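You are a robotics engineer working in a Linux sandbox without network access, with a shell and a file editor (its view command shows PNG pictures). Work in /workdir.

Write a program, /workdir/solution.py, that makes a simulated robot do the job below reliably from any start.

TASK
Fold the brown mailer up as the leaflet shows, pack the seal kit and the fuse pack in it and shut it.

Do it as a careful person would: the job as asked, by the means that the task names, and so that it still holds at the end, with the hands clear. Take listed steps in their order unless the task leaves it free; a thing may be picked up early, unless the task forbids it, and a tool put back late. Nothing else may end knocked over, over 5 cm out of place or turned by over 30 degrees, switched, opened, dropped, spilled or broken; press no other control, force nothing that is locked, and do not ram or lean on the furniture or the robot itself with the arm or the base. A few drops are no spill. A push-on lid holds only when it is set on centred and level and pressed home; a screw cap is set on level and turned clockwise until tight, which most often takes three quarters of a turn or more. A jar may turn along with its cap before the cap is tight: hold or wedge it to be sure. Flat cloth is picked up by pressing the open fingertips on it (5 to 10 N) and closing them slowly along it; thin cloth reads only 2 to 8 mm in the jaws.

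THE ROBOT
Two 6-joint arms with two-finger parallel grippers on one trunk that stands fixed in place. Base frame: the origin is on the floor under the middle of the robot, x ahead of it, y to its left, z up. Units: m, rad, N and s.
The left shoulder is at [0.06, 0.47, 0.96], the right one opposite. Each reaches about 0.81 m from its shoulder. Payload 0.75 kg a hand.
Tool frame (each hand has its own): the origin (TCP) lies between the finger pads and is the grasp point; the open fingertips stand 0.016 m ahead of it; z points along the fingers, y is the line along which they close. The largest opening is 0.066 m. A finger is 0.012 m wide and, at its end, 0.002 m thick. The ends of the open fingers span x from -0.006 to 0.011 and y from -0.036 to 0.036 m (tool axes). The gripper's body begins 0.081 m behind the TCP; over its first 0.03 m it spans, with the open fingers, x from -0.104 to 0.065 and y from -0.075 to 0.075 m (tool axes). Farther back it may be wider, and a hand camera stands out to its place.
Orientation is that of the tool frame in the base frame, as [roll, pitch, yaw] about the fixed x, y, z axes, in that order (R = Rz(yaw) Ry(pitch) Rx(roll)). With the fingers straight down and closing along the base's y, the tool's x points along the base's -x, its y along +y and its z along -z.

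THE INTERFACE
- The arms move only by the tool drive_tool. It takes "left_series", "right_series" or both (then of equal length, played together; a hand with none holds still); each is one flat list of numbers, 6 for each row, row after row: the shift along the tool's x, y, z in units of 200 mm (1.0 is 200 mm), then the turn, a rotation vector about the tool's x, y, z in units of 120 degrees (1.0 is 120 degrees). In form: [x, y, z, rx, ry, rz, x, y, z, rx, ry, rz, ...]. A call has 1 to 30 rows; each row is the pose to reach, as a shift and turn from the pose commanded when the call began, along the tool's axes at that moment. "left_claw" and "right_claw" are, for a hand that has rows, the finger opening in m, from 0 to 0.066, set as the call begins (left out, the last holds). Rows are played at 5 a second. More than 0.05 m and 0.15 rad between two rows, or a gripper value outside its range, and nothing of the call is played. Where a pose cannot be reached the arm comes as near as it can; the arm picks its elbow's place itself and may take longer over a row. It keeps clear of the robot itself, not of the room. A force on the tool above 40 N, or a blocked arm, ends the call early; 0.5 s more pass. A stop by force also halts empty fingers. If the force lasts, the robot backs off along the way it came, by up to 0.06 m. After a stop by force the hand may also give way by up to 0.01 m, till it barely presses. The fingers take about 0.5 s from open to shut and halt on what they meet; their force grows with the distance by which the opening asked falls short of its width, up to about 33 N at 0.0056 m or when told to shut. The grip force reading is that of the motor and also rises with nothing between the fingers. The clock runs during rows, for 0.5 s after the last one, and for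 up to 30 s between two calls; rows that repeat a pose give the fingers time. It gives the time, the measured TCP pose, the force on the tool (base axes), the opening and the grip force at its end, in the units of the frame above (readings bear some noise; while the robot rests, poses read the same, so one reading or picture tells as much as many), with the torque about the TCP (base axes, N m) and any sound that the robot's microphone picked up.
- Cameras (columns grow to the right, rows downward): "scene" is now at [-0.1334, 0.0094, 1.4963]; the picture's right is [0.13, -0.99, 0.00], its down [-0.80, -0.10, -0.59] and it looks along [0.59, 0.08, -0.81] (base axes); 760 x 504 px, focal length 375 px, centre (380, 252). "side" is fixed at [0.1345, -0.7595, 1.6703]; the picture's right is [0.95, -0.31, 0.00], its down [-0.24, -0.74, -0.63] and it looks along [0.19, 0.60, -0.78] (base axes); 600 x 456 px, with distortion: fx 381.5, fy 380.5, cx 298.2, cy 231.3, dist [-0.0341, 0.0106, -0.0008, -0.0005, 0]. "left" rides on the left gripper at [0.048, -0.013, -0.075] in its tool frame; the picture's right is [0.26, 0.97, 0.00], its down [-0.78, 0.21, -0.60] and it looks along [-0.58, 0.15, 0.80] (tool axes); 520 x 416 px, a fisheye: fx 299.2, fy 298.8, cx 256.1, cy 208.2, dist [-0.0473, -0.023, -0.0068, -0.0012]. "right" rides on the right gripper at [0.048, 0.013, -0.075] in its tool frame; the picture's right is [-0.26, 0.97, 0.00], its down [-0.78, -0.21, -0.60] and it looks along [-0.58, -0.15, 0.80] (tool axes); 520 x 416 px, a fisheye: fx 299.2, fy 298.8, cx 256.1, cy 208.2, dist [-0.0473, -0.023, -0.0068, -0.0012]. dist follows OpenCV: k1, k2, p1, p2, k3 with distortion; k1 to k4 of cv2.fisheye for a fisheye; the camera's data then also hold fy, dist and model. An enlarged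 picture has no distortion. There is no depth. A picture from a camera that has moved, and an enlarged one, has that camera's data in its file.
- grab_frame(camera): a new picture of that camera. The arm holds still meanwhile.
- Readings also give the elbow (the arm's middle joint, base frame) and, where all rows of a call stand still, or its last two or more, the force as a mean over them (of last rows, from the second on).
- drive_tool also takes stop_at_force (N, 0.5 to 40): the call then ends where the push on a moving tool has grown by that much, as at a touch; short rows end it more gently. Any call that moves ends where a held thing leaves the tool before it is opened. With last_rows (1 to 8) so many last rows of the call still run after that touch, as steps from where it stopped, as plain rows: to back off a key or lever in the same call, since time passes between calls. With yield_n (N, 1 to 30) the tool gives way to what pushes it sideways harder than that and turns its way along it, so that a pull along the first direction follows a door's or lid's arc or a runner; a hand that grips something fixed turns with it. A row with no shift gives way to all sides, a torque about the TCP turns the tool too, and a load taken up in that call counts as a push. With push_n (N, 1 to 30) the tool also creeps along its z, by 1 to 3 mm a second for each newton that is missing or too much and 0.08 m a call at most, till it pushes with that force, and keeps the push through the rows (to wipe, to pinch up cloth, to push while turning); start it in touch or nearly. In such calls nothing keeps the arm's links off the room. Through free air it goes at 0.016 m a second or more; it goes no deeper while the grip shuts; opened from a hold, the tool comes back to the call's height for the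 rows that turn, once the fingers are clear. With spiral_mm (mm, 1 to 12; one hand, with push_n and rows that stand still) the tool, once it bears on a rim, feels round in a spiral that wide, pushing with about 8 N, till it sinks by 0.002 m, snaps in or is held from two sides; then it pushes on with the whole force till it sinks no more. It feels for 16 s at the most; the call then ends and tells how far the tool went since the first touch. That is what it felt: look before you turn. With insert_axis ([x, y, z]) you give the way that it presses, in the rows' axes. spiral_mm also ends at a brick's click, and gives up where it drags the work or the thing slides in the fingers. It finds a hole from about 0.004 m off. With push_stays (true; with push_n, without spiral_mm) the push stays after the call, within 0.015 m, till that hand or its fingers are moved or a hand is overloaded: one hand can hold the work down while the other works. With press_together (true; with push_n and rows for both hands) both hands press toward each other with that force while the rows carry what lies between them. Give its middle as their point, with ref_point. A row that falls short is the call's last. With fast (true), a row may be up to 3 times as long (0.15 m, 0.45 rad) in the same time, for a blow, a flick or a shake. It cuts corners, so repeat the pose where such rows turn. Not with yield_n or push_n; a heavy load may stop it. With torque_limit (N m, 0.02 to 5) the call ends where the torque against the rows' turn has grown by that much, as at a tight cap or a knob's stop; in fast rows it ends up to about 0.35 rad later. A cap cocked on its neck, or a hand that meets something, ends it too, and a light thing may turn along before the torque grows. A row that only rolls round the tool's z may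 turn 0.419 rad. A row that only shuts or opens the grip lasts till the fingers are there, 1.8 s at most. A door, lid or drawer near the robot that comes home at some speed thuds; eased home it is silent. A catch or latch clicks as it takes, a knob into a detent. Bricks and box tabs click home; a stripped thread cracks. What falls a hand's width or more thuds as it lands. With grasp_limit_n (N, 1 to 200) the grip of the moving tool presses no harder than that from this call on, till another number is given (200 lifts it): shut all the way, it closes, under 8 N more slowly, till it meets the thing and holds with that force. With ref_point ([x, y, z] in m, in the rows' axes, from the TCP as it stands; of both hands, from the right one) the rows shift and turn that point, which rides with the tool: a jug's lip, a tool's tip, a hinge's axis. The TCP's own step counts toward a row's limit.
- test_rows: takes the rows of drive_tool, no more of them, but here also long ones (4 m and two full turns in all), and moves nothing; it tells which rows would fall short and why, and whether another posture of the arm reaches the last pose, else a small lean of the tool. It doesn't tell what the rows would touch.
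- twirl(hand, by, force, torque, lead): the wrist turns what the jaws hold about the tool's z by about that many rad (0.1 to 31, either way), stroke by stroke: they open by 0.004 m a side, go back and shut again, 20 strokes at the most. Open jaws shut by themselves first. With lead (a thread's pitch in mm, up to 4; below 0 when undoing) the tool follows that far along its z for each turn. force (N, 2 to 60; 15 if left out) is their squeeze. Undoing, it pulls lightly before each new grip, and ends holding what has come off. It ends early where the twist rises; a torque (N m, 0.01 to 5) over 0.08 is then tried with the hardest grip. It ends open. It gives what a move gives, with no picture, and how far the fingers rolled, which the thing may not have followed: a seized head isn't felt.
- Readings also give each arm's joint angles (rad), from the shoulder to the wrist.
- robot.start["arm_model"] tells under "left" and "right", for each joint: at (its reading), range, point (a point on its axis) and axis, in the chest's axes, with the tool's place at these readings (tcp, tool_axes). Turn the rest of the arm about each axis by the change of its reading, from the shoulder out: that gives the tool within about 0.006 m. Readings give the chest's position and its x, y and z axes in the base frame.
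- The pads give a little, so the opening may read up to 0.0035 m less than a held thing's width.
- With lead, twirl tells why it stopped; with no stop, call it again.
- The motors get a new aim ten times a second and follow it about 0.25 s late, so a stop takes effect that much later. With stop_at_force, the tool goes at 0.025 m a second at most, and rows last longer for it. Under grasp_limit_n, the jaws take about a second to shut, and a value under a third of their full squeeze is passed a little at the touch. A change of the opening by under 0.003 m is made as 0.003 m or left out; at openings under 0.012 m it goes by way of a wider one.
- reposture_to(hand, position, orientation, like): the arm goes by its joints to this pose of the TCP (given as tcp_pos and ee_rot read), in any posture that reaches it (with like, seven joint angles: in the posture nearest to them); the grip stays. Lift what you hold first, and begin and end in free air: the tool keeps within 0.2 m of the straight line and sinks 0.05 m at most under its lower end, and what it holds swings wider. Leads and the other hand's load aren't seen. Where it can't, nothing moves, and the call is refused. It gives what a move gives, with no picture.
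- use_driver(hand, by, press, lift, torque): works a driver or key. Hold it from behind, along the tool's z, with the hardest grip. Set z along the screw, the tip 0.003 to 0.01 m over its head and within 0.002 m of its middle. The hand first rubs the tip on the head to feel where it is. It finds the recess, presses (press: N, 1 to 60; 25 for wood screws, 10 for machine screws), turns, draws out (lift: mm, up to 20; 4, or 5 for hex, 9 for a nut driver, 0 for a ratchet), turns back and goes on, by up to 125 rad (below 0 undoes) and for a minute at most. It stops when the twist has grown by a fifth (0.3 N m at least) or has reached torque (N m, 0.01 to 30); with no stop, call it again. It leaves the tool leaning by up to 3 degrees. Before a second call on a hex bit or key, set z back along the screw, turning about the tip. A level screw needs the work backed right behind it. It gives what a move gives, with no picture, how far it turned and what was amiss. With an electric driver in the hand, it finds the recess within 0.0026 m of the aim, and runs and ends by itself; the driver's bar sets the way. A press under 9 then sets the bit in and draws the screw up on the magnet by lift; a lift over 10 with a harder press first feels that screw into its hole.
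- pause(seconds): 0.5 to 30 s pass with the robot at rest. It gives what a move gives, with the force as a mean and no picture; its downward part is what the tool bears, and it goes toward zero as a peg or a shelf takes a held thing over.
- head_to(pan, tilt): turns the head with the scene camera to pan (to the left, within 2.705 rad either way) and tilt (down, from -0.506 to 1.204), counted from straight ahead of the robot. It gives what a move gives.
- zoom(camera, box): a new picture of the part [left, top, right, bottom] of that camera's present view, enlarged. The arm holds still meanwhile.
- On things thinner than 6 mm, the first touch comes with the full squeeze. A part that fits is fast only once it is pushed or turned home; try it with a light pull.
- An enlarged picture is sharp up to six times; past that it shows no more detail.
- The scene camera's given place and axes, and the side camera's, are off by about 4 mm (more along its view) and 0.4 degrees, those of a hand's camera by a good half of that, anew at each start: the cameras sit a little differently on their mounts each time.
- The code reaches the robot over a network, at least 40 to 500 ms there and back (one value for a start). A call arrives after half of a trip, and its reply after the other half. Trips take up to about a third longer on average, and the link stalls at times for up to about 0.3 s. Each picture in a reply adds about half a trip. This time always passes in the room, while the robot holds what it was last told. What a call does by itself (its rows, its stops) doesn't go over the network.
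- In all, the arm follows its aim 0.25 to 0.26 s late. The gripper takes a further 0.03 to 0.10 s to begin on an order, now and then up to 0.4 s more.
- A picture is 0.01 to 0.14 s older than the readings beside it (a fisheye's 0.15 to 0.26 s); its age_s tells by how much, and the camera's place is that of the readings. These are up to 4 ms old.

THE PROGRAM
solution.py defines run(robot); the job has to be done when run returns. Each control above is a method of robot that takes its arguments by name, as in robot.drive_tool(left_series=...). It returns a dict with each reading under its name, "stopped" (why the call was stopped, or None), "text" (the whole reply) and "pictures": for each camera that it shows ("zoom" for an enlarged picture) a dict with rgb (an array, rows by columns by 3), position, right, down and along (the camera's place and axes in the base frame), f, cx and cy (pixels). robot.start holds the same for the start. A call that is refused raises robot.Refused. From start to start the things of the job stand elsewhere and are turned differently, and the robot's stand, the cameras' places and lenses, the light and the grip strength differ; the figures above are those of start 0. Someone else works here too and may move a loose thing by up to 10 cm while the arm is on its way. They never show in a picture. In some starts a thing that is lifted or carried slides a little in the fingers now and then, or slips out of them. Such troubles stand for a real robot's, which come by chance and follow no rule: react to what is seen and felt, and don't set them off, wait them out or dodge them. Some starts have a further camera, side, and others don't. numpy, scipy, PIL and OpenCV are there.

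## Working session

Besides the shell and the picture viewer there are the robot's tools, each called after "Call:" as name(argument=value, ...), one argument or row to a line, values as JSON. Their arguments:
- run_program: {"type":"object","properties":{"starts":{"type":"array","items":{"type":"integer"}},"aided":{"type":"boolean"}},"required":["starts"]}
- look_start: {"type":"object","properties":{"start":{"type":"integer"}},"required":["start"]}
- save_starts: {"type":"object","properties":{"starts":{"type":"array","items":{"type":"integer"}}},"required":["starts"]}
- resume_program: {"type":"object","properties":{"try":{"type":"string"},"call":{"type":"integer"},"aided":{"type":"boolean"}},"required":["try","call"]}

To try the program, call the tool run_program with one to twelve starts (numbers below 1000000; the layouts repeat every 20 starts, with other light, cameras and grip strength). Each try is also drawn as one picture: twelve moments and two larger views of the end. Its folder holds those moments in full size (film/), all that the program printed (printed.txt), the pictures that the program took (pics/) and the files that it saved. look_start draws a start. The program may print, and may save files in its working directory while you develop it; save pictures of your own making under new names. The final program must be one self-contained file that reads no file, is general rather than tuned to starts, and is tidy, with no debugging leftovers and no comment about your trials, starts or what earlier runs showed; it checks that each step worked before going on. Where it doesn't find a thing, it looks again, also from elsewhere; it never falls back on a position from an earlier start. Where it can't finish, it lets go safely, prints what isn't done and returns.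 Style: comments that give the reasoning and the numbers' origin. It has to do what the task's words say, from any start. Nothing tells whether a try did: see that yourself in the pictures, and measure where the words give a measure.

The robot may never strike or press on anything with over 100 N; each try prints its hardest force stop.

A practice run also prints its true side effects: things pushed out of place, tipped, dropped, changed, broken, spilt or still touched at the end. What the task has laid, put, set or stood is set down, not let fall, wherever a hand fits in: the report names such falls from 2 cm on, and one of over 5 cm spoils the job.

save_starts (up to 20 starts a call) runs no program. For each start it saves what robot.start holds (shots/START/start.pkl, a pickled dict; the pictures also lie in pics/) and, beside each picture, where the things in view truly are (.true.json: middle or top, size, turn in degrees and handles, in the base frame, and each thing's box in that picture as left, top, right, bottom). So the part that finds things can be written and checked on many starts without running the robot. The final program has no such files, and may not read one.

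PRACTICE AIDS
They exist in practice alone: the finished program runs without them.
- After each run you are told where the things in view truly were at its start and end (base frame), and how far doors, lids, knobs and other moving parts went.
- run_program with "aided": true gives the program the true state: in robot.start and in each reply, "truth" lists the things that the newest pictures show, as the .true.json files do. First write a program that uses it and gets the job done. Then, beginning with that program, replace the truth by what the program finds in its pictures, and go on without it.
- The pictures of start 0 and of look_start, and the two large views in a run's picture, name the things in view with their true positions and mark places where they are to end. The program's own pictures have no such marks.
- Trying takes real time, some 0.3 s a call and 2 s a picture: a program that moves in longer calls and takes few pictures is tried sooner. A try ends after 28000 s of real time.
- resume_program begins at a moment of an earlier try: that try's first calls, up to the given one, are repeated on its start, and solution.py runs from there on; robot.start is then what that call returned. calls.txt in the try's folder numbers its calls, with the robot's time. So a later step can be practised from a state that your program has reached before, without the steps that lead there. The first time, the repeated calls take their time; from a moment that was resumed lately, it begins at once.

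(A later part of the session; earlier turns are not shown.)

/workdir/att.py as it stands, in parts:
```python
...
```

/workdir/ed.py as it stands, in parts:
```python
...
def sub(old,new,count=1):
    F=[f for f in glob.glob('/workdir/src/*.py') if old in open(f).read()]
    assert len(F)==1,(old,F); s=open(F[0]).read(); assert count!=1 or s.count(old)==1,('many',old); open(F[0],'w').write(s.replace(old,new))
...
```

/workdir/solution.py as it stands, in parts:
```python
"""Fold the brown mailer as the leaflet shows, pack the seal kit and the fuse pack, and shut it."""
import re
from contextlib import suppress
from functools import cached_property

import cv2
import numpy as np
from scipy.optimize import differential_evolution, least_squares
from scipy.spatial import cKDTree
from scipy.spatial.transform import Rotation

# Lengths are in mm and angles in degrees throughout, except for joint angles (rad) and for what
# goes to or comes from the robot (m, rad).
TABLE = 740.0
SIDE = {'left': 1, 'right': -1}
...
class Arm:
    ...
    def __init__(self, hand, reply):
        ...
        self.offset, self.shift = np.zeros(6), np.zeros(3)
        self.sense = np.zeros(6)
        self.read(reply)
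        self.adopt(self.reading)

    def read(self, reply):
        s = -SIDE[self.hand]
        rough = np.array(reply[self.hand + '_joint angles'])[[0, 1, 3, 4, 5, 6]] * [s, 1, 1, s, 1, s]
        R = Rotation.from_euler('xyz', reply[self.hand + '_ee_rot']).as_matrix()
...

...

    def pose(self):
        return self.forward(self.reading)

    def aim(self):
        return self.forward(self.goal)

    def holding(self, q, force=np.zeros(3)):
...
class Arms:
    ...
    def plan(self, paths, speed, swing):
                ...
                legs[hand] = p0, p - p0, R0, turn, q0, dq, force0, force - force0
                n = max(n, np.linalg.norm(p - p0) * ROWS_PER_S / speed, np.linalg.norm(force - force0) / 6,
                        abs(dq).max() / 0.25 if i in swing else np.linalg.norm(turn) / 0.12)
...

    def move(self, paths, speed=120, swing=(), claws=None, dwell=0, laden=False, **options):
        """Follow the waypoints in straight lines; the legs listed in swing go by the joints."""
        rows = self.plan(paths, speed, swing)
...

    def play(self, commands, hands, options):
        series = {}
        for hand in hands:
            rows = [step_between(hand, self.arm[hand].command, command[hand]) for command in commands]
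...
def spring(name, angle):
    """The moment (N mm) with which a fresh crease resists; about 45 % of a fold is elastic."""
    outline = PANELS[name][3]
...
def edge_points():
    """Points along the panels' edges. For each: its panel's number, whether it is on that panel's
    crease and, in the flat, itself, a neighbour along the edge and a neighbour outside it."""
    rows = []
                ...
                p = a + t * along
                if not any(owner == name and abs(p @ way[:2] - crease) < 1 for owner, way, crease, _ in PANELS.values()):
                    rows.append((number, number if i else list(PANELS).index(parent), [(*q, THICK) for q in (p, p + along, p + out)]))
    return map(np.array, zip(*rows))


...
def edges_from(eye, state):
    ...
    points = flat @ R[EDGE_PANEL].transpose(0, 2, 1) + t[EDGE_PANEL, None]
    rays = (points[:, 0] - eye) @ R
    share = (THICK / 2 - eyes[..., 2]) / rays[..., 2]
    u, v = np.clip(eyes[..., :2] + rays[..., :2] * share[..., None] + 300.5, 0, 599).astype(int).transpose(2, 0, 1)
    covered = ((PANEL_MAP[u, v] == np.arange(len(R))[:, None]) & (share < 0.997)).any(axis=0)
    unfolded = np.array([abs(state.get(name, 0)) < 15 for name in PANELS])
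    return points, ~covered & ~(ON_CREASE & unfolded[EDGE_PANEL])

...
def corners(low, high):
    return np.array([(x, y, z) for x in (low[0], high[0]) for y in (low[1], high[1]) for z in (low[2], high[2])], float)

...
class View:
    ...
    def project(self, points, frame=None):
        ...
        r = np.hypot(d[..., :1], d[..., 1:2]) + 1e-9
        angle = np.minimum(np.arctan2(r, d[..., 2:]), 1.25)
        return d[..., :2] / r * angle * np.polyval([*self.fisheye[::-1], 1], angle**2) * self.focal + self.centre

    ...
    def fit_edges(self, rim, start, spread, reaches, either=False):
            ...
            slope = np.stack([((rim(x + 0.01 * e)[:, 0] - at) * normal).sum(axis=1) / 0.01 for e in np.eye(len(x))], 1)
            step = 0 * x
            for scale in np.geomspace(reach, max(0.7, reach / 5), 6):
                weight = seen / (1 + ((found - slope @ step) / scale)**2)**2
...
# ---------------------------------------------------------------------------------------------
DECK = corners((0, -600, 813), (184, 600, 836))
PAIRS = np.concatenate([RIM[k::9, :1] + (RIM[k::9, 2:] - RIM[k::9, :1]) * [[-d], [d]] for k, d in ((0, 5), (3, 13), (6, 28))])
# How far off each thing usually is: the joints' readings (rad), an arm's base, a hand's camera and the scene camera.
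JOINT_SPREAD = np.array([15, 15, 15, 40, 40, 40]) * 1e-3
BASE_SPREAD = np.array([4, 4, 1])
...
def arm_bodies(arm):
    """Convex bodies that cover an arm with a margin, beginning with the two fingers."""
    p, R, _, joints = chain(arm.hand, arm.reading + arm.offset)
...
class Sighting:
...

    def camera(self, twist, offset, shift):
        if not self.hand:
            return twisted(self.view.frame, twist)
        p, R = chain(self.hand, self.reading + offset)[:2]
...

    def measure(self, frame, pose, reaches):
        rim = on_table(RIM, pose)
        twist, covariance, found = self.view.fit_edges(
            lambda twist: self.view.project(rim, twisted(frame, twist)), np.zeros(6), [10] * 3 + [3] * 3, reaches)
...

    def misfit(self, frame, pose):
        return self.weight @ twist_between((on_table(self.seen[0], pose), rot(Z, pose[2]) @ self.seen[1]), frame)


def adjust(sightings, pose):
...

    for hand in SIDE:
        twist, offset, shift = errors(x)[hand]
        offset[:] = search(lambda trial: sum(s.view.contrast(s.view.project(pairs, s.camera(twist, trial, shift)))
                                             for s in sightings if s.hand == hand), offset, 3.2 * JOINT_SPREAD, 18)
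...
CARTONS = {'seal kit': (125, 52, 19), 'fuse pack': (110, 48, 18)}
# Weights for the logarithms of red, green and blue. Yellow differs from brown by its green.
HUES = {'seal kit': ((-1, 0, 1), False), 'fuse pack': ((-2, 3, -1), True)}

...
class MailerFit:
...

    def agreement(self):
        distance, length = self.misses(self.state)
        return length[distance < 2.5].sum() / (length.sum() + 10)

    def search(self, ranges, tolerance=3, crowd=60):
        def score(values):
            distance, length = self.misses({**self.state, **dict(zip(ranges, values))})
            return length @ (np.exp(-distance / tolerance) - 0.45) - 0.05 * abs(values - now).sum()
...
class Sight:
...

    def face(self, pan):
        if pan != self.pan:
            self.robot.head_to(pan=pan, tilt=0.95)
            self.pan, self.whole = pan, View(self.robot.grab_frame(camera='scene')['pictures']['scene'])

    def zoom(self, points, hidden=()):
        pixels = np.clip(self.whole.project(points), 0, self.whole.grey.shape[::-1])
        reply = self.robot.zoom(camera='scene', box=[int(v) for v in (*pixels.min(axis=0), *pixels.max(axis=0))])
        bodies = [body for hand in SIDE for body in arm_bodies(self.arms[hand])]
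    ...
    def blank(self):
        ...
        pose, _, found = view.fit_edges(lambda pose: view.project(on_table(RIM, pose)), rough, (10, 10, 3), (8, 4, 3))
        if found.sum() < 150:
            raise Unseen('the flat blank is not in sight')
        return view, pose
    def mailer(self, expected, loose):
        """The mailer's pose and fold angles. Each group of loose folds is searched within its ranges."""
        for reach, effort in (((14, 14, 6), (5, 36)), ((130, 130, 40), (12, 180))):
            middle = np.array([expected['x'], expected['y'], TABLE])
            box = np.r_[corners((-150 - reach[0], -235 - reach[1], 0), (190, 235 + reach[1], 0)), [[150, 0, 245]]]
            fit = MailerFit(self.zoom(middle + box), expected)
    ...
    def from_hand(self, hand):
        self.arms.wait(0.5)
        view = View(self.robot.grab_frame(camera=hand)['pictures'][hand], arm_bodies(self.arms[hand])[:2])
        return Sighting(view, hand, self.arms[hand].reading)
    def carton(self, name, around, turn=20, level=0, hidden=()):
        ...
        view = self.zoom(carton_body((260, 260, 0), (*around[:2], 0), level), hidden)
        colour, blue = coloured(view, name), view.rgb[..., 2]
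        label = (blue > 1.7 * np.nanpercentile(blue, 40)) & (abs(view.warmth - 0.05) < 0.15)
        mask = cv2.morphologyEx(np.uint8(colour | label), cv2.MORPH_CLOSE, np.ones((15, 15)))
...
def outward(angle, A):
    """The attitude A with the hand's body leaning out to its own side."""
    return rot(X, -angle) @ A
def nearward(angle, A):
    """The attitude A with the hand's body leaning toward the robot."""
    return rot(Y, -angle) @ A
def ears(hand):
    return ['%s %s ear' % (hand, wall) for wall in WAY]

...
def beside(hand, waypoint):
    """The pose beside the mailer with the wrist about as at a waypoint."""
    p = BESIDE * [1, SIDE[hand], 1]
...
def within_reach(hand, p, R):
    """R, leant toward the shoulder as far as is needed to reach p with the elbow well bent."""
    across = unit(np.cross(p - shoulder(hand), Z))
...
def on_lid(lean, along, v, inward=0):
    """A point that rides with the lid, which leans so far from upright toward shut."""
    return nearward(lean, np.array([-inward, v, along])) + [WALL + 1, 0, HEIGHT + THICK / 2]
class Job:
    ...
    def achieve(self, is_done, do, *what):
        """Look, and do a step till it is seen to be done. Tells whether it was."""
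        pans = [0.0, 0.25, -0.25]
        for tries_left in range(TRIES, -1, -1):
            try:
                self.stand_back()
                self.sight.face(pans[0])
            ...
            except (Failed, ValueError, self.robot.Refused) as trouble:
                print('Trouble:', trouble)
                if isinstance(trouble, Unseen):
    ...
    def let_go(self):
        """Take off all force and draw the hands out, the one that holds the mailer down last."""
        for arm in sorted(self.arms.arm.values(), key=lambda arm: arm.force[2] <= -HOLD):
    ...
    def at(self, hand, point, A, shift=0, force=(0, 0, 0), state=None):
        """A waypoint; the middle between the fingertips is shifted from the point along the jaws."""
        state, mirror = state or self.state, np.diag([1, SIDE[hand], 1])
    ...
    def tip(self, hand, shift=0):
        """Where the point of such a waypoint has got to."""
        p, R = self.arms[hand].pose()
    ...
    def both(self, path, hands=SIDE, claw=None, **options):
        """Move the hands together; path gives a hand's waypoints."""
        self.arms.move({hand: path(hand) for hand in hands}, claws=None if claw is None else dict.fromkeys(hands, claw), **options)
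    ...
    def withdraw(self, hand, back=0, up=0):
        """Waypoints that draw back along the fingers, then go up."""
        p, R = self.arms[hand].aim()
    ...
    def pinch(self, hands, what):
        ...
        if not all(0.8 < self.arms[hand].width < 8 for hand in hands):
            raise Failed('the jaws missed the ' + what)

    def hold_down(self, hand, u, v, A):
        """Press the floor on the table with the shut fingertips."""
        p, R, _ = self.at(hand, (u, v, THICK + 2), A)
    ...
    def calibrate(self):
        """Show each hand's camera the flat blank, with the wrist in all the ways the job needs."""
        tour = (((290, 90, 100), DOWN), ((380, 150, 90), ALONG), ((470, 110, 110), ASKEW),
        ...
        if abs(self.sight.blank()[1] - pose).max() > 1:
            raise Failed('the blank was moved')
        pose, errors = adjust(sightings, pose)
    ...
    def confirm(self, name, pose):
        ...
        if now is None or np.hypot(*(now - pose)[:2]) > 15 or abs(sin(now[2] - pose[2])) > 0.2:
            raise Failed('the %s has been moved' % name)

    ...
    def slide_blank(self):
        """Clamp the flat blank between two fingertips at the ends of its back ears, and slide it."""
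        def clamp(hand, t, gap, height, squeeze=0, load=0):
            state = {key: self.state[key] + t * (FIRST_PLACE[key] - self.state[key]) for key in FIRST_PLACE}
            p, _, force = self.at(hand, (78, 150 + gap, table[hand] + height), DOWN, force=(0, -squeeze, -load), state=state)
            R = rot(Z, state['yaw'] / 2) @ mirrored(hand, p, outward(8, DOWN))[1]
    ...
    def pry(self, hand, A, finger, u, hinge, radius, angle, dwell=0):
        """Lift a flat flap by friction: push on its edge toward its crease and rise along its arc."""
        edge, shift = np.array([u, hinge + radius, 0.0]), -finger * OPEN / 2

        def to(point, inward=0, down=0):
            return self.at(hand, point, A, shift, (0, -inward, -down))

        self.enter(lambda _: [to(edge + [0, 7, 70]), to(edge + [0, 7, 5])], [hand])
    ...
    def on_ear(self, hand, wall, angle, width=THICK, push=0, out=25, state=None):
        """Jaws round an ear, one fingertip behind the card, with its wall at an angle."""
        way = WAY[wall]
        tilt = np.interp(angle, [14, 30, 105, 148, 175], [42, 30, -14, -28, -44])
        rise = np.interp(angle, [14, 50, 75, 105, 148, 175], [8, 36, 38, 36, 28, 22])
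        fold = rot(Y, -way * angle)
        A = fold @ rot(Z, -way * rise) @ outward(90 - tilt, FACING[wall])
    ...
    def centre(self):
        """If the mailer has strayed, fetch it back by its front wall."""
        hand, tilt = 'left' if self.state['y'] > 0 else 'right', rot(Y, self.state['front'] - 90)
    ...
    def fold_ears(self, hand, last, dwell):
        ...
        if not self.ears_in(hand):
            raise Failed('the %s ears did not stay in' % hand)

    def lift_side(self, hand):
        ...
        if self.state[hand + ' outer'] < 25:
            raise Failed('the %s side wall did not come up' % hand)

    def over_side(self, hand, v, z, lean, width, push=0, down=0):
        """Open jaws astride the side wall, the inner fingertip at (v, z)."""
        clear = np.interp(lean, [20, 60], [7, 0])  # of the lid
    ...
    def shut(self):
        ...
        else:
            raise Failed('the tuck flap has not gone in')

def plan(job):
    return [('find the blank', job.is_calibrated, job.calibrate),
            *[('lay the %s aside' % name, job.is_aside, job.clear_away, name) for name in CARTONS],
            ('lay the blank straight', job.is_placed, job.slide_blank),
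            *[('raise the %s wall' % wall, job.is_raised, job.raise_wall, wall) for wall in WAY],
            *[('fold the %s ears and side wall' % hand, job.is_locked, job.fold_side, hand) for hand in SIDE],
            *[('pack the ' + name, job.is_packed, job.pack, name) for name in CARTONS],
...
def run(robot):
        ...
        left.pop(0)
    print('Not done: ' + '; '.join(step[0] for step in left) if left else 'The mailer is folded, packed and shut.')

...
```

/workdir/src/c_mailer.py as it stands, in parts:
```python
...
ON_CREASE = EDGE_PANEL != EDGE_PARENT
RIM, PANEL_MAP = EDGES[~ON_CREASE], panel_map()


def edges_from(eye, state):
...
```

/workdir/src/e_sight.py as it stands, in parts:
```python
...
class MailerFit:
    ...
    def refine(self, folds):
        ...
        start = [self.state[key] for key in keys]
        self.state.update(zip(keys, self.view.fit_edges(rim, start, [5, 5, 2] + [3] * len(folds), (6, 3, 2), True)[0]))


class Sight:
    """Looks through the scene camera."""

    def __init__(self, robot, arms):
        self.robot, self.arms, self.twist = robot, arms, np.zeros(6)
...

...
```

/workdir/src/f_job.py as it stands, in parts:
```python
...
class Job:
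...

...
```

View /workdir/runs/091_start21/pics/379_zoom.png

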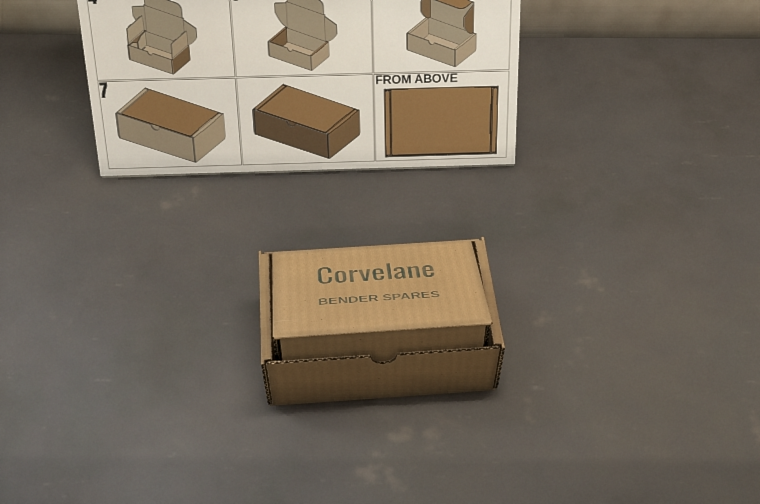

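```bash
cd /workdir && cat tmp/v.py tmp/w.py | head -80
```

```text
import sys; sys.path.insert(0,'/workdir')
from att import *
import pickle,time
from mont import mont
def load(pats):
    out=[]
    for p in pats:
        for f in sorted(glob.glob('/workdir/runs/%s/shots.pkl'%p)):
            for i,s in enumerate(pickle.load(open(f,'rb'))):
                if s['pic']['rgb'].ndim<3: s['pic']['rgb']=cv2.imdecode(s['pic']['rgb'],1)
                s['id']='%s:%d %s'%(f.split('/')[-2].replace('start',''),i,s['tag']); out.append(s)
    return out
def arms_of(s):
    A={}
    for h in SIDE: a=Arm.__new__(Arm); a.__dict__.update(s['arms'][h]); A[h]=a
    return A
def view_of(s,hidden=()): return View(s['pic'],[DECK,*[b for a in arms_of(s).values() for b in arm_bodies(a)],*hidden],s['twist'])
def draw(s,v,st):
    im=s['pic']['rgb'][:,:,::-1].copy(); im[np.isnan(v.grey)]//=2; P,vis=edges_from(v.frame[0],st)
    for p in v.project(P[vis,0]): cv2.circle(im,tuple((p*16).round().astype(int).tolist()),14,(0,0,255),-1,cv2.LINE_AA,4)
    return im
if __name__=='__main__':
    S=load(['073_start9','076_start3']); S=[S[i] for i in(12,13,-3,-2)]; I=[]
    for s in S:
        v=view_of(s); g=np.log(v.grey+20); gx,gy=cv2.Sobel(g,-1,1,0)/8,cv2.Sobel(g,-1,0,1)/8
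        t=time.time(); [edges_from(v.frame[0],s['state']) for _ in range(100)]; print((time.time()-t)*10,'ms',len(EDGES))
        I+=[draw(s,v,s['state'])[:,130:680],cv2.cvtColor(np.clip(np.nan_to_num(np.hypot(gx,gy))/0.05*255,0,255).astype(np.uint8),cv2.COLOR_GRAY2BGR)[:,130:680]]
    mont([i.copy() for i in I],'tmp/a.png',4,480,['']*8)
"""w.py RUNGLOBS TAGREGEX [ids to draw]: redo the mailer looks offline"""
from v import *
S=[s for s in load(sys.argv[1].split(',')) if s['tag'].startswith('mailer') and re.search(sys.argv[2],s['id'])]
I=[];L=[]
for s in S:
    T=s['state']; g=Sight.__new__(Sight); g.zoom=lambda p,h=():view_of(s,h); t=time.time(); e,loose=s['args'][:2]
    try: g.mailer(e,loose); ok=''
    except Failed: ok='FAILED'
    st=g.debug.state; keys=[k for d in loose for k in d]
    print('%-22s %.0fs q%.2f'%(s['id'].replace('mailer ',''),time.time()-t,g.debug.agreement()),np.round([st[k]-T[k] for k in POSE],1),' '.join('%s=%.0f(%.0f)'%(''.join(x[0] for x in k.split()) if ' ' in k else k,st[k],T[k]) for k in keys if abs(st[k]-T[k])>3),ok,flush=True)
    if s['id'].split()[0] in sys.argv[3:]: I.append(draw(s,g.debug.view,st)); L.append(s['id'])
if I: mont(I,'/workdir/tmp/a.png',min(2,len(I)),760,L)
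```

```bash
cd /workdir && cat > tmp/s1.py <<'EOF'
from v import *
S=[s for s in load(['091_start21','083_start2[0-4]']) if s['tag']=='mailer is_shut' and s['state']['lid']>60]
for s in S:
    v=view_of(s); T=dict(s['args'][0]); T.update({k:s['state'][k] for k in POSE}); fit=MailerFit(v,T)
    def sc(**k):
        d,l=fit.misses({**T,**k}); return l@(np.exp(-d/3)-0.45)
    print(s['id'],s['state']['lid'])
    for tuck in(89,100): print('  ',tuck,[(a,round(sc(lid=a,tuck=tuck))) for a in range(70,93,2)])
s=S[0]; v=view_of(s); e=(np.nanmin(v.distances,axis=0)<0.5).astype(np.uint8)*255
T=dict(s['args'][0]); T.update({k:s['state'][k] for k in POSE})
mont([cv2.cvtColor(e,cv2.COLOR_GRAY2BGR)[200:440,220:540].copy(),draw(s,v,T)[200:440,220:540].copy(),draw(s,v,s['state'])[200:440,220:540].copy()],'/workdir/tmp/a.png',3,520,['']*3)
EOF
cd tmp && python s1.py 2>&1 | tail -20
```

```text
/workdir/tmp/s1.py:9: RuntimeWarning: All-NaN slice encountered
  s=S[0]; v=view_of(s); e=(np.nanmin(v.distances,axis=0)<0.5).astype(np.uint8)*255
091_21:1 mailer is_shut 75.1
   89 [(70, 35), (72, 48), (74, 56), (76, 75), (78, 70), (80, 56), (82, 53), (84, 57), (86, 68), (88, 83), (90, 88), (92, 87)]
   100 [(70, 48), (72, 51), (74, 59), (76, 95), (78, 87), (80, 74), (82, 72), (84, 76), (86, 87), (88, 99), (90, 100), (92, 87)]
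083_21:54 mailer is_shut 89.9
   89 [(70, 50), (72, 46), (74, 42), (76, 41), (78, 43), (80, 45), (82, 47), (84, 51), (86, 55), (88, 61), (90, 80), (92, 94)]
   100 [(70, 63), (72, 50), (74, 45), (76, 59), (78, 61), (80, 64), (82, 67), (84, 70), (86, 73), (88, 79), (90, 94), (92, 94)]
083_23:48 mailer is_shut 90.3
   89 [(70, 57), (72, 55), (74, 50), (76, 50), (78, 52), (80, 54), (82, 56), (84, 59), (86, 63), (88, 74), (90, 95), (92, 107)]
   100 [(70, 69), (72, 58), (74, 53), (76, 68), (78, 71), (80, 72), (82, 74), (84, 77), (86, 81), (88, 91), (90, 108), (92, 107)]
```

View /workdir/tmp/a.png

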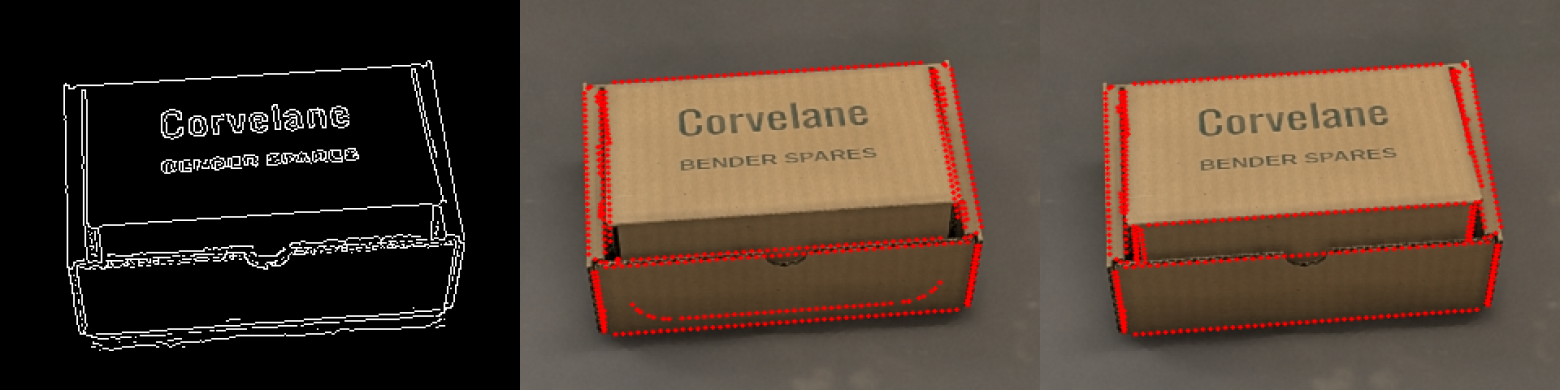

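```bash
cd /workdir && cat > tmp/s1.py <<'EOF'
from v import *
S=[s for s in load(['07[7-9]*','08*','091*']) if s['tag']=='mailer is_shut' and s['state']['lid']>60]
E=EDGES[ON_CREASE&(EDGE_PANEL==list(PANELS).index('tuck'))]-THICK*Z
for s in S:
    g=Sight.__new__(Sight); v=view_of(s); g.zoom=lambda p,h=():v; e,loose=s['args'][:2]; e=dict(e,tuck=96,lid=90)
    try: st=g.mailer(e,loose)
    except Failed: print('F'); continue
    def share(a):
        R,t=placements(dict(st,lid=a))['lid']; return (v.misses(E@R.T+t)[0]<2).mean()
    sh={a:share(a) for a in range(55,93)}
    print(s['id'][:9],s['state']['lid'],'fit',*['%.0f'%st[k] for k in('lid','tuck','left wing','right wing')],'max<=80 %.2f'%max(sh[a] for a in range(55,81)),[round(sh[a]*10) for a in range(81,93)],flush=True)
EOF
cd tmp && python s1.py 2>&1 | tail -40
```

```text
077_0:66  91.1 fit 95 96 81 88 max<=80 0.50 [0, 0, 0, 0, 0, 0, 0, 0, 0, 0, 0, 2]
077_12:56 89.2 fit 94 93 85 88 max<=80 0.45 [0, 0, 0, 0, 0, 0, 0, 0, 0, 0, 5, 8]
077_7:54  91.1 fit 96 96 88 88 max<=80 0.42 [0, 0, 0, 0, 0, 0, 0, 0, 3, 4, 6, 6]
080_1:54  89.5 fit 96 96 82 88 max<=80 0.50 [0, 0, 0, 0, 0, 0, 0, 0, 1, 2, 2, 3]
080_10:49 91.1 fit 97 96 89 87 max<=80 0.53 [0, 0, 0, 0, 0, 0, 0, 0, 0, 0, 0, 3]
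080_13:42 90.0 fit 94 96 84 88 max<=80 0.57 [0, 0, 0, 0, 0, 0, 0, 0, 0, 0, 0, 2]
080_15:49 89.0 fit 93 92 82 88 max<=80 0.45 [0, 0, 0, 0, 0, 0, 0, 0, 2, 10, 10, 10]
080_16:48 91.1 fit 96 92 82 89 max<=80 0.55 [0, 0, 0, 0, 0, 0, 0, 0, 6, 8, 8, 7]
080_17:42 90.5 fit 96 96 86 86 max<=80 0.50 [0, 0, 0, 0, 0, 0, 0, 0, 1, 1, 1, 4]
080_2:42  89.4 fit 95 96 86 88 max<=80 0.50 [0, 0, 0, 0, 0, 0, 0, 0, 0, 0, 0, 2]
080_5:42  91.1 fit 96 96 85 87 max<=80 0.50 [0, 0, 0, 0, 0, 0, 0, 0, 0, 0, 0, 4]
081_11:54 89.2 fit 94 97 83 88 max<=80 0.53 [0, 0, 0, 0, 0, 0, 0, 0, 0, 0, 2, 6]
081_12:54 89.6 fit 95 96 86 88 max<=80 0.50 [0, 0, 0, 0, 0, 0, 0, 0, 0, 0, 0, 3]
081_14:55 88.7 fit 90 95 83 89 max<=80 0.50 [0, 0, 0, 0, 0, 0, 0, 0, 0, 4, 10, 10]
081_19:55 91.1 fit 96 96 80 87 max<=80 0.47 [0, 0, 0, 0, 0, 0, 0, 0, 0, 0, 0, 3]
081_20:54 91.1 fit 96 96 87 88 max<=80 0.42 [0, 0, 0, 0, 0, 0, 0, 0, 0, 0, 0, 2]
081_4:60  91.1 fit 97 96 80 88 max<=80 0.53 [0, 0, 0, 0, 0, 0, 0, 0, 0, 0, 0, 5]
081_6:54  91.1 fit 96 96 85 89 max<=80 0.45 [0, 0, 0, 0, 0, 0, 0, 0, 0, 0, 0, 3]
081_8:54  91.1 fit 96 96 81 87 max<=80 0.50 [0, 0, 0, 0, 0, 0, 0, 0, 0, 0, 3, 7]
082_6:47  91.1 fit 96 96 87 89 max<=80 0.55 [0, 0, 0, 0, 0, 0, 0, 0, 0, 0, 0, 3]
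083_21:54 89.9 fit 91 84 82 89 max<=80 0.47 [0, 0, 0, 0, 0, 0, 0, 0, 0, 0, 5, 8]
083_23:48 90.3 fit 95 96 85 88 max<=80 0.50 [0, 0, 0, 0, 0, 0, 0, 0, 0, 0, 0, 2]
083_25:49 91.1 fit 96 96 80 88 max<=80 0.42 [0, 0, 0, 0, 0, 0, 0, 0, 0, 0, 0, 3]
083_27:56 91.1 fit 95 85 78 87 max<=80 0.50 [0, 0, 0, 0, 0, 0, 0, 0, 0, 0, 3, 8]
083_29:54 91.1 fit 91 84 85 84 max<=80 0.50 [0, 0, 0, 0, 0, 0, 0, 0, 0, 1, 5, 8]
083_30:54 91.1 fit 96 96 83 89 max<=80 0.55 [0, 0, 0, 0, 0, 0, 0, 0, 1, 1, 2, 4]
083_33:55 89.7 fit 94 96 85 87 max<=80 0.47 [0, 0, 0, 0, 0, 0, 0, 0, 0, 0, 0, 2]
083_35:54 91.1 fit 96 96 87 88 max<=80 0.42 [0, 0, 0, 0, 0, 0, 0, 0, 1, 3, 3, 4]
083_36:54 91.1 fit 96 96 85 89 max<=80 0.42 [0, 0, 0, 0, 0, 0, 0, 0, 2, 4, 4, 5]
083_37:48 91.1 fit 97 96 86 88 max<=80 0.45 [0, 0, 0, 0, 0, 0, 0, 0, 0, 0, 1, 3]
083_38:54 90.1 fit 95 96 85 88 max<=80 0.45 [0, 0, 0, 0, 0, 0, 0, 0, 0, 1, 1, 3]
091_21:1  75.1 fit 90 100 90 89 max<=80 1.00 [0, 0, 0, 0, 0, 0, 3, 8, 9, 9, 8, 9]
```

```bash
cd /workdir && cat > tmp/e.py <<'EOF'
from ed import *
sub("""RIM, PANEL_MAP = EDGES[~ON_CREASE], panel_map()
""","""RIM, PANEL_MAP = EDGES[~ON_CREASE], panel_map()
LID_EDGE = EDGES[ON_CREASE & (EDGE_PANEL == list(PANELS).index('tuck'))] - THICK * Z
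""")
sub("""(6, 3, 2), True)[0]))
""","""(6, 3, 2), True)[0]))

    def check_lid(self):
        for angle in range(55, 88) if self.state['lid'] > 87 else ():
            R, t = placements(dict(self.state, lid=angle))['lid']
            if (self.view.misses(LID_EDGE @ R.T + t)[0] < 2).sum() > 0.8 * len(LID_EDGE):
                self.state['lid'] = angle
                return
""")
sub("""            self.debug = fit
""","""            fit.check_lid()
            self.debug = fit
""")
sub("self.state.update(lid=90, tuck=89)","self.state.update(lid=90, tuck=96)")
sub("self.state['lid'] > 86 and min(self.state[name] for name in ('tuck', 'left wing', 'right wing')) > 60","self.state['lid'] > 87 and min(self.state[name] for name in ('tuck', 'left wing', 'right wing')) > 70")
EOF
PYTHONPATH=. python tmp/e.py && python real.py stay=083_start21:323 "j.state.update(lid=90,tuck=96)" "j.leave(up=50)" "todo(10)"
```

```text
(no output)
```

Call:
resume_program(
  try="083_start21",
  call=323,
  aided=true,
)

```text
start 21: the program ran to its end; ended at 856 s after 12 calls; force stops 0; side effects: none; picture: runs/092_start21/film.png
truly, at the start (base frame, m): brown mailer middle [0.298, -0.002, 0.741], turned -114.0 degrees; seal kit middle [0.359, 0.281, 0.749], turned -19.0 degrees; brown mailer inside top [0.301, -0.004, 0.743], turned -114.0 degrees; fuse pack middle [0.522, -0.251, 0.749], turned -89.0 degrees; brown mailer right lid wing middle [0.417, -0.176, 0.741], turned to 0.0 degrees (shut 90.0, open 0.0); brown mailer right back ear middle [0.33, -0.149, 0.741], turned to 0.0 degrees (shut 90.0, open 0.0); brown mailer left inner wall middle [0.379, 0.18, 0.741], turned to 0.0 degrees (shut 90.0, open 0.0); brown mailer lid middle [0.462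, -0.075, 0.741], turned to -0.0 degrees (shut 90.0, open 0.0); brown mailer back wall middle [0.381, -0.039, 0.741], turned to -0.0 degrees (shut 90.0, open 0.0); brown mailer left wall top middle [0.365, 0.148, 0.741], turned to 0.0 degrees (shut 90.0, open 0.0); brown mailer right outer wall middle [0.245, -0.121, 0.741], turned to -0.0 degrees (shut 90.0, open 0.0); brown mailer left outer wall middle [0.351, 0.116, 0.741], turned to -0.0 degrees (shut 90.0, open 0.0); brown mailer right wall top middle [0.231, -0.153, 0.741], turned to 0.0 degrees (shut 90.0, open 0.0); brown mailer left front ear middle [0.266, 0.145, 0.741], turned to -0.0 degrees (shut 90.0, open 0.0); brown mailer right inner wall middle [0.217, -0.184, 0.741], turned to 0.0 degrees (shut 90.0, open 0.0); brown mailer tuck flap middle [0.54, -0.11, 0.741], turned to -0.0 degrees (shut 90.0, open 0.0)
truly, at the end (base frame, m): brown mailer middle [0.408, 0.001, 0.741], turned -85.0 degrees
truly, parts that move: brown mailer right lid wing turns from 90 (shut) to 0 (open) degrees: 0 at the start, 0 to 89 on the way, 89 at the end; brown mailer right back ear turns from 90 (shut) to 0 (open) degrees: 0 at the start, 0 to 0 on the way, 0 at the end; brown mailer left inner wall turns from 90 (shut) to 0 (open) degrees: 0 at the start, 0 to 98.9 on the way, 98.9 at the end; brown mailer lid turns from 90 (shut) to 0 (open) degrees: -0 at the start, -0 to 91.1 on the way, 91.1 at the end; brown mailer back wall turns from 90 (shut) to 0 (open) degrees: -0 at the start, -0 to 91.2 on the way, 91.2 at the end; brown mailer left wall top turns from 90 (shut) to 0 (open) degrees: 0 at the start, 0 to 80.4 on the way, 80.4 at the end; brown mailer right outer wall turns from 90 (shut) to 0 (open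) degrees: -0 at the start, -0 to 89.6 on the way, 89.6 at the end; brown mailer left outer wall turns from 90 (shut) to 0 (open) degrees: -0 at the start, -0 to 89.6 on the way, 89.6 at the end
```

```bash
cd /workdir && cat runs/092_start21/log.txt | cut -c1-250
```

```text
# 324 shut the lid
329 830s is_shut 408 1 5.2 | front=90 back=91 lid=75 tuck=101 lfe=90 lbe=90 lw=89 lo=90 lt=80 li=99 rfe=90 rbe=90 rw=89 ro=90 rt=81 ri=99  w 0 0 e 2 1 q0.84 tuck~96(101)
335 854s is_shut 408 1 5.2 | lid=91 tuck=88  w 0 0 e 2 1 q0.95
ALL DONE
335 854s end 408 1 5.2 | front=89 back=91 lid=91 tuck=88 lfe=90 lbe=90 lw=89 lo=90 lt=80 li=99 rfe=90 rbe=90 rw=89 ro=90 rt=81 ri=99  w 0 0 e 2 1 [([0.407, 0.004, 0.752], -85.0), ([0.406, -0.002, 0.771], -85.0)]
```

```bash
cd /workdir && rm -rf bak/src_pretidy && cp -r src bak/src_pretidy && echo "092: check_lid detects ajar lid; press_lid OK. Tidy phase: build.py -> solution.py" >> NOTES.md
cat > src/f_job.py <<'EOF'
# ---------------------------------------------------------------------------------------------
# The job
# ---------------------------------------------------------------------------------------------
# Hand poses are written for the left hand in the mailer's frame and mirrored for the right. Their
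# places follow from the panels above. Their leans keep the gripper's wide body off the table, the
# lid and the other hand, and the wrist within its range.
# In DOWN the jaws close along v and the gripper's bulky side faces the lid. That side faces the
# robot in TURNED, outward in ACROSS and inward in ALONG; ASKEW lies between TURNED and ALONG.
TURNED, ACROSS, ALONG, ASKEW = (rot(Z, angle) @ DOWN for angle in (180, 90, -90, -150))
# For the back and front wall: which way it lies along u, the attitude in which the wrist can follow
# its ear all the way, and the angles that it may stand at till a side wall is locked.
WAY = {'back': 1, 'front': -1}
FACING = {'back': TURNED, 'front': DOWN}
WALLS = [{'back': (0, 100), 'lid': (-50, 20)}, {'front': (0, 100)}]
# The force that holds the mailer down. The joints' friction adds to its reading, and 40 N stop the robot.
HOLD = 17
# The cartons are stacked: side by side they would leave no room for the tuck flap.
LEVEL = {'seal kit': THICK, 'fuse pack': THICK + CARTONS['seal kit'][2]}
TRIES = 5
# The blank is longer than the room between the leaflet and the place where both arms reach all
# round it, so its back wall is raised at a nearer place first.
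FIRST_PLACE = {'x': 298.0, 'y': 0.0, 'yaw': 0.0}
WORK_PLACE = {'x': 410.0, 'y': 0.0, 'yaw': 0.0}
# Where a hand has room to turn, and where it is out of the picture.
BESIDE, AWAY = np.array([380, 320, TABLE + 165]), np.array([330, 520, TABLE + 220])


def outward(angle, A):
    """The attitude A with the hand's body leaning out to its own side."""
    return rot(X, -angle) @ A


def nearward(angle, A):
    """The attitude A with the hand's body leaning toward the robot."""
    return rot(Y, -angle) @ A


def ears(hand):
    return ['%s %s ear' % (hand, wall) for wall in WAY]


def mirrored(hand, p, A):
    mirror = np.diag([1, SIDE[hand], 1])
    return mirror @ p, mirror @ A @ mirror


def bearing(hand, p):
    """The direction of a point from a shoulder, seen from above."""
    return np.degrees(np.arctan2(*(p - shoulder(hand))[1::-1]))


def beside(hand, waypoint):
    """The pose beside the mailer with the wrist about as at a waypoint."""
    p = BESIDE * [1, SIDE[hand], 1]
    return p, rot(Z, bearing(hand, p) - bearing(hand, waypoint[0])) @ waypoint[1]


def within_reach(hand, p, R):
    """R, leant toward the shoulder as far as is needed to reach p with the elbow well bent."""
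    across = unit(np.cross(p - shoulder(hand), Z))
    for lean in range(0, 60, 2):
        leant = rot(across, lean) @ R
        if np.linalg.norm(p - HAND * leant[:, 2] - shoulder(hand)) < 575:  # of 606 when stretched
            break
    return leant


def on_lid(lean, along, v, inward=0):
    """A point that rides with the lid, which leans so far from upright toward shut."""
    return nearward(lean, np.array([-inward, v, along])) + [WALL + 1, 0, HEIGHT + THICK / 2]


class Job:
    """The steps of the job, each as a check (is_...) and an action that begins from what the check saw."""

    def __init__(self, robot):
        self.robot = robot
        self.arms = Arms(robot)
        self.sight = Sight(robot, self.arms)
        self.state = {}   # the mailer's pose and fold angles, as last seen or as expected since
        self.locked = []  # the sides whose tabs are home

    def achieve(self, is_done, do, *what):
        """Look, and do a step till it is seen to be done. Tells whether it was.

        After any trouble the hands let go. What was not seen is looked for again with the head
        turned another way.
        """
        pans = [0.0, 0.25, -0.25]
        for tries_left in range(TRIES, -1, -1):
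            try:
                self.stand_back()
                self.sight.face(pans[0])
                if is_done(*what):
                    return True
                if tries_left:
                    do(*what)
            except (Failed, ValueError, self.robot.Refused) as trouble:
                print('Trouble:', trouble)
                if isinstance(trouble, Unseen):
                    pans.append(pans.pop(0))
                self.let_go()
        return False

    def let_go(self):
        """Take off all force and draw the hands out, the one that holds the mailer down last."""
        for arm in sorted(self.arms.arm.values(), key=lambda arm: arm.force[2] <= -HOLD):
            hand = arm.hand
            for move in (lambda: self.go(hand, arm.pose()),
                         lambda: arm.width < 0.8 or self.arms.grip([hand], min(arm.width + 22, OPEN)),
                         lambda: self.go(hand, *self.withdraw(hand, back=50), speed=60),
                         lambda: self.go(hand, *self.withdraw(hand, up=max(0, BESIDE[2] - 40 - arm.pose()[0][2]))),
                         lambda: self.leave([hand])):
                with suppress(Failed, self.robot.Refused):
                    move()

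    def look(self, *loose):
        self.state = self.sight.mailer(self.state, loose)

    def look_at_box(self, *loose):
        self.look(*([] if self.locked else WALLS), *loose)

    def expect(self, hand, folds):
        self.state.update({hand + ' ' + name: angle for name, angle in folds.items()})

    def is_at(self, place, slack=1):
        return all(abs(self.state[key] - place[key]) < slack * most for key, most in zip(POSE, (15, 15, 5)))

    # ----- Getting about

    def at(self, hand, point, A, shift=0, force=(0, 0, 0), state=None):
        """A waypoint; the middle between the fingertips is shifted from the point along the jaws."""
        state, mirror = state or self.state, np.diag([1, SIDE[hand], 1])
        F = rot(Z, state['yaw']) @ mirror
        return F @ (point + A[:, 1] * shift) + [state['x'], state['y'], TABLE], F @ A @ mirror, F @ force

    def tip(self, hand, shift=0):
        """Where the point of such a waypoint has got to."""
        p, R = self.arms[hand].pose()
        p = p - R[:, 1] * shift * SIDE[hand] - [self.state['x'], self.state['y'], TABLE]
        return p @ rot(Z, self.state['yaw']) * [1, SIDE[hand], 1]

    def go(self, hand, *path, claw=None, **options):
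        """Move one hand. If the other one holds the mailer down, it braces against most of the push."""
        paths, holder = {hand: path}, self.arms[OTHER[hand]]
        if holder.force[2] <= -HOLD:
            paths[holder.hand] = [(*holder.aim(), (*way, 0 * Z)[2] * [-0.7, -0.7, 0] - HOLD * Z) for way in path]
        self.arms.move(paths, claws=None if claw is None else {hand: claw}, **options)

    def both(self, path, hands=SIDE, claw=None, **options):
        """Move the hands together; path gives a hand's waypoints."""
        self.arms.move({hand: path(hand) for hand in hands},
                       claws=None if claw is None else dict.fromkeys(hands, claw), **options)

    def enter(self, path, hands=SIDE, claw=OPEN):
        """Turn the wrists beside the mailer, then come in along a path."""
        self.both(lambda hand: [beside(hand, path(hand)[0]), *path(hand)], hands, claw, swing=[0, 1], speed=200)

    def withdraw(self, hand, back=0, up=0):
        """Waypoints that draw back along the fingers, then go up."""
        p, R = self.arms[hand].aim()
        p = p - back * R[:, 2]
        return [(p + min(up, 3) * Z, R), (p + up * Z, R)]

    def leave(self, hands=SIDE, back=0, up=0):
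        """Withdraw, and wait beside the mailer."""
        def path(hand):
            out = self.withdraw(hand, back, up)
            return [*out, beside(hand, out[-1])]

        self.both(path, hands, swing=[2], speed=200)

    def stand_back(self, hands=SIDE):
        """Go out of the picture; there, find the robot's own command again if a stop has changed it."""
        self.both(lambda hand: [mirrored(hand, AWAY, DOWN)], hands, swing=[0], speed=280)
        if not self.arms.commands_known:
            for hand in SIDE:
                self.arms.reposture(hand, *mirrored(hand, AWAY, DOWN))
            self.arms.commands_known = True

    def pinch(self, hands, what):
        """Shut the jaws on card, which reads 2 to 5 mm in them."""
        self.arms.grip(hands, 0)
        if not all(0.8 < self.arms[hand].width < 8 for hand in hands):
            raise Failed('the jaws missed the ' + what)

    def hold_down(self, hand, u, v, A):
        """Press the floor on the table with the shut fingertips."""
        p, R, _ = self.at(hand, (u, v, THICK + 2), A)
        R = within_reach(hand, p, R)
        self.enter(lambda _: [(p + 90 * Z, R), (p + 6 * Z, R)], [hand], 0)
        self.go(hand, (p + Z, R), (p, R, -HOLD * Z), speed=12)

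    def centre(self):
        """If the mailer has strayed, fetch it back by its front wall."""
        hand, tilt = 'left' if self.state['y'] > 0 else 'right', rot(Y, self.state['front'] - 90)
        A = tilt @ nearward(5, outward(15, ALONG))

        def to(state, back=0):
            return self.at(hand, tilt @ [0, 30, 46] - WALL * X - back * A[:, 2], A, state=state)

        if not self.is_at(WORK_PLACE, 2):
            self.enter(lambda _: [to(self.state, 60), to(self.state)], [hand], 30)
            self.pinch([hand], 'front wall')
            self.go(hand, to(WORK_PLACE), speed=45)
            self.state.update(WORK_PLACE)
            self.arms.grip([hand], 30)
            self.leave([hand], back=60)
            self.look_at_box()

    # ----- Carrying the cartons

    def holds(self, hand, name):
        return abs(self.arms[hand].width + 1 - CARTONS[name][1]) < 5  # the pads give by 1 mm

    def confirm(self, name, pose):
        """See that no one has moved a carton while the arm was on its way."""
        now = self.sight.carton(name, pose)
        if now is None or np.hypot(*(now - pose)[:2]) > 15 or abs(sin(now[2] - pose[2])) > 0.2:
            raise Failed('the %s has been moved' % name)

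    def carry(self, name, pose, target, level=0):
        """Take a carton across its width and set it down at (x, y, yaw), on the table or a level in the box."""
        hand = 'left' if pose[1] > 0 else 'right'
        p, q = on_table(8 * Z, pose), on_table((8 + level) * Z, target)
        # Of the two ways to hold it, take the one with the gripper's bulky side away from the
        # leaflet and the lid, if the wrist turns that far.
        turn = min((a for a in pose[2] % 180 + 180 * np.arange(-2, 2) if abs(a - bearing(hand, p)) < 160),
                   key=lambda a: cos(a + 40 * SIDE[hand]))
        end = target[2] % 180 - 180 * (turn < 0)
        # The hand leans alike at both ends, so that the carton stays level.
        R = within_reach(hand, p, rot(Z, turn - end) @ within_reach(hand, q, rot(Z, end) @ DOWN))
        S = rot(Z, end - turn) @ R
        self.go(hand, (p + 150 * Z, R), (p + 100 * Z, R), swing=[0], claw=OPEN, speed=200)
        self.confirm(name, pose)
        self.go(hand, (p + 20 * Z, R), (p, R), speed=60)
        self.confirm(name, pose)
        self.arms.grip([hand], 0, limit=10)  # a hard grip would crush it
        self.tell('gripped')
        if not self.holds(hand, name):
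            raise Failed('the jaws missed the ' + name)
        # It travels just above the table, and rises over the wall only beside the box.
        low, high, below = 16 * Z, (HEIGHT + 28 if level else 16) * Z, q - level * Z
        near = below + bool(level) * 220 * SIDE[hand] * Y
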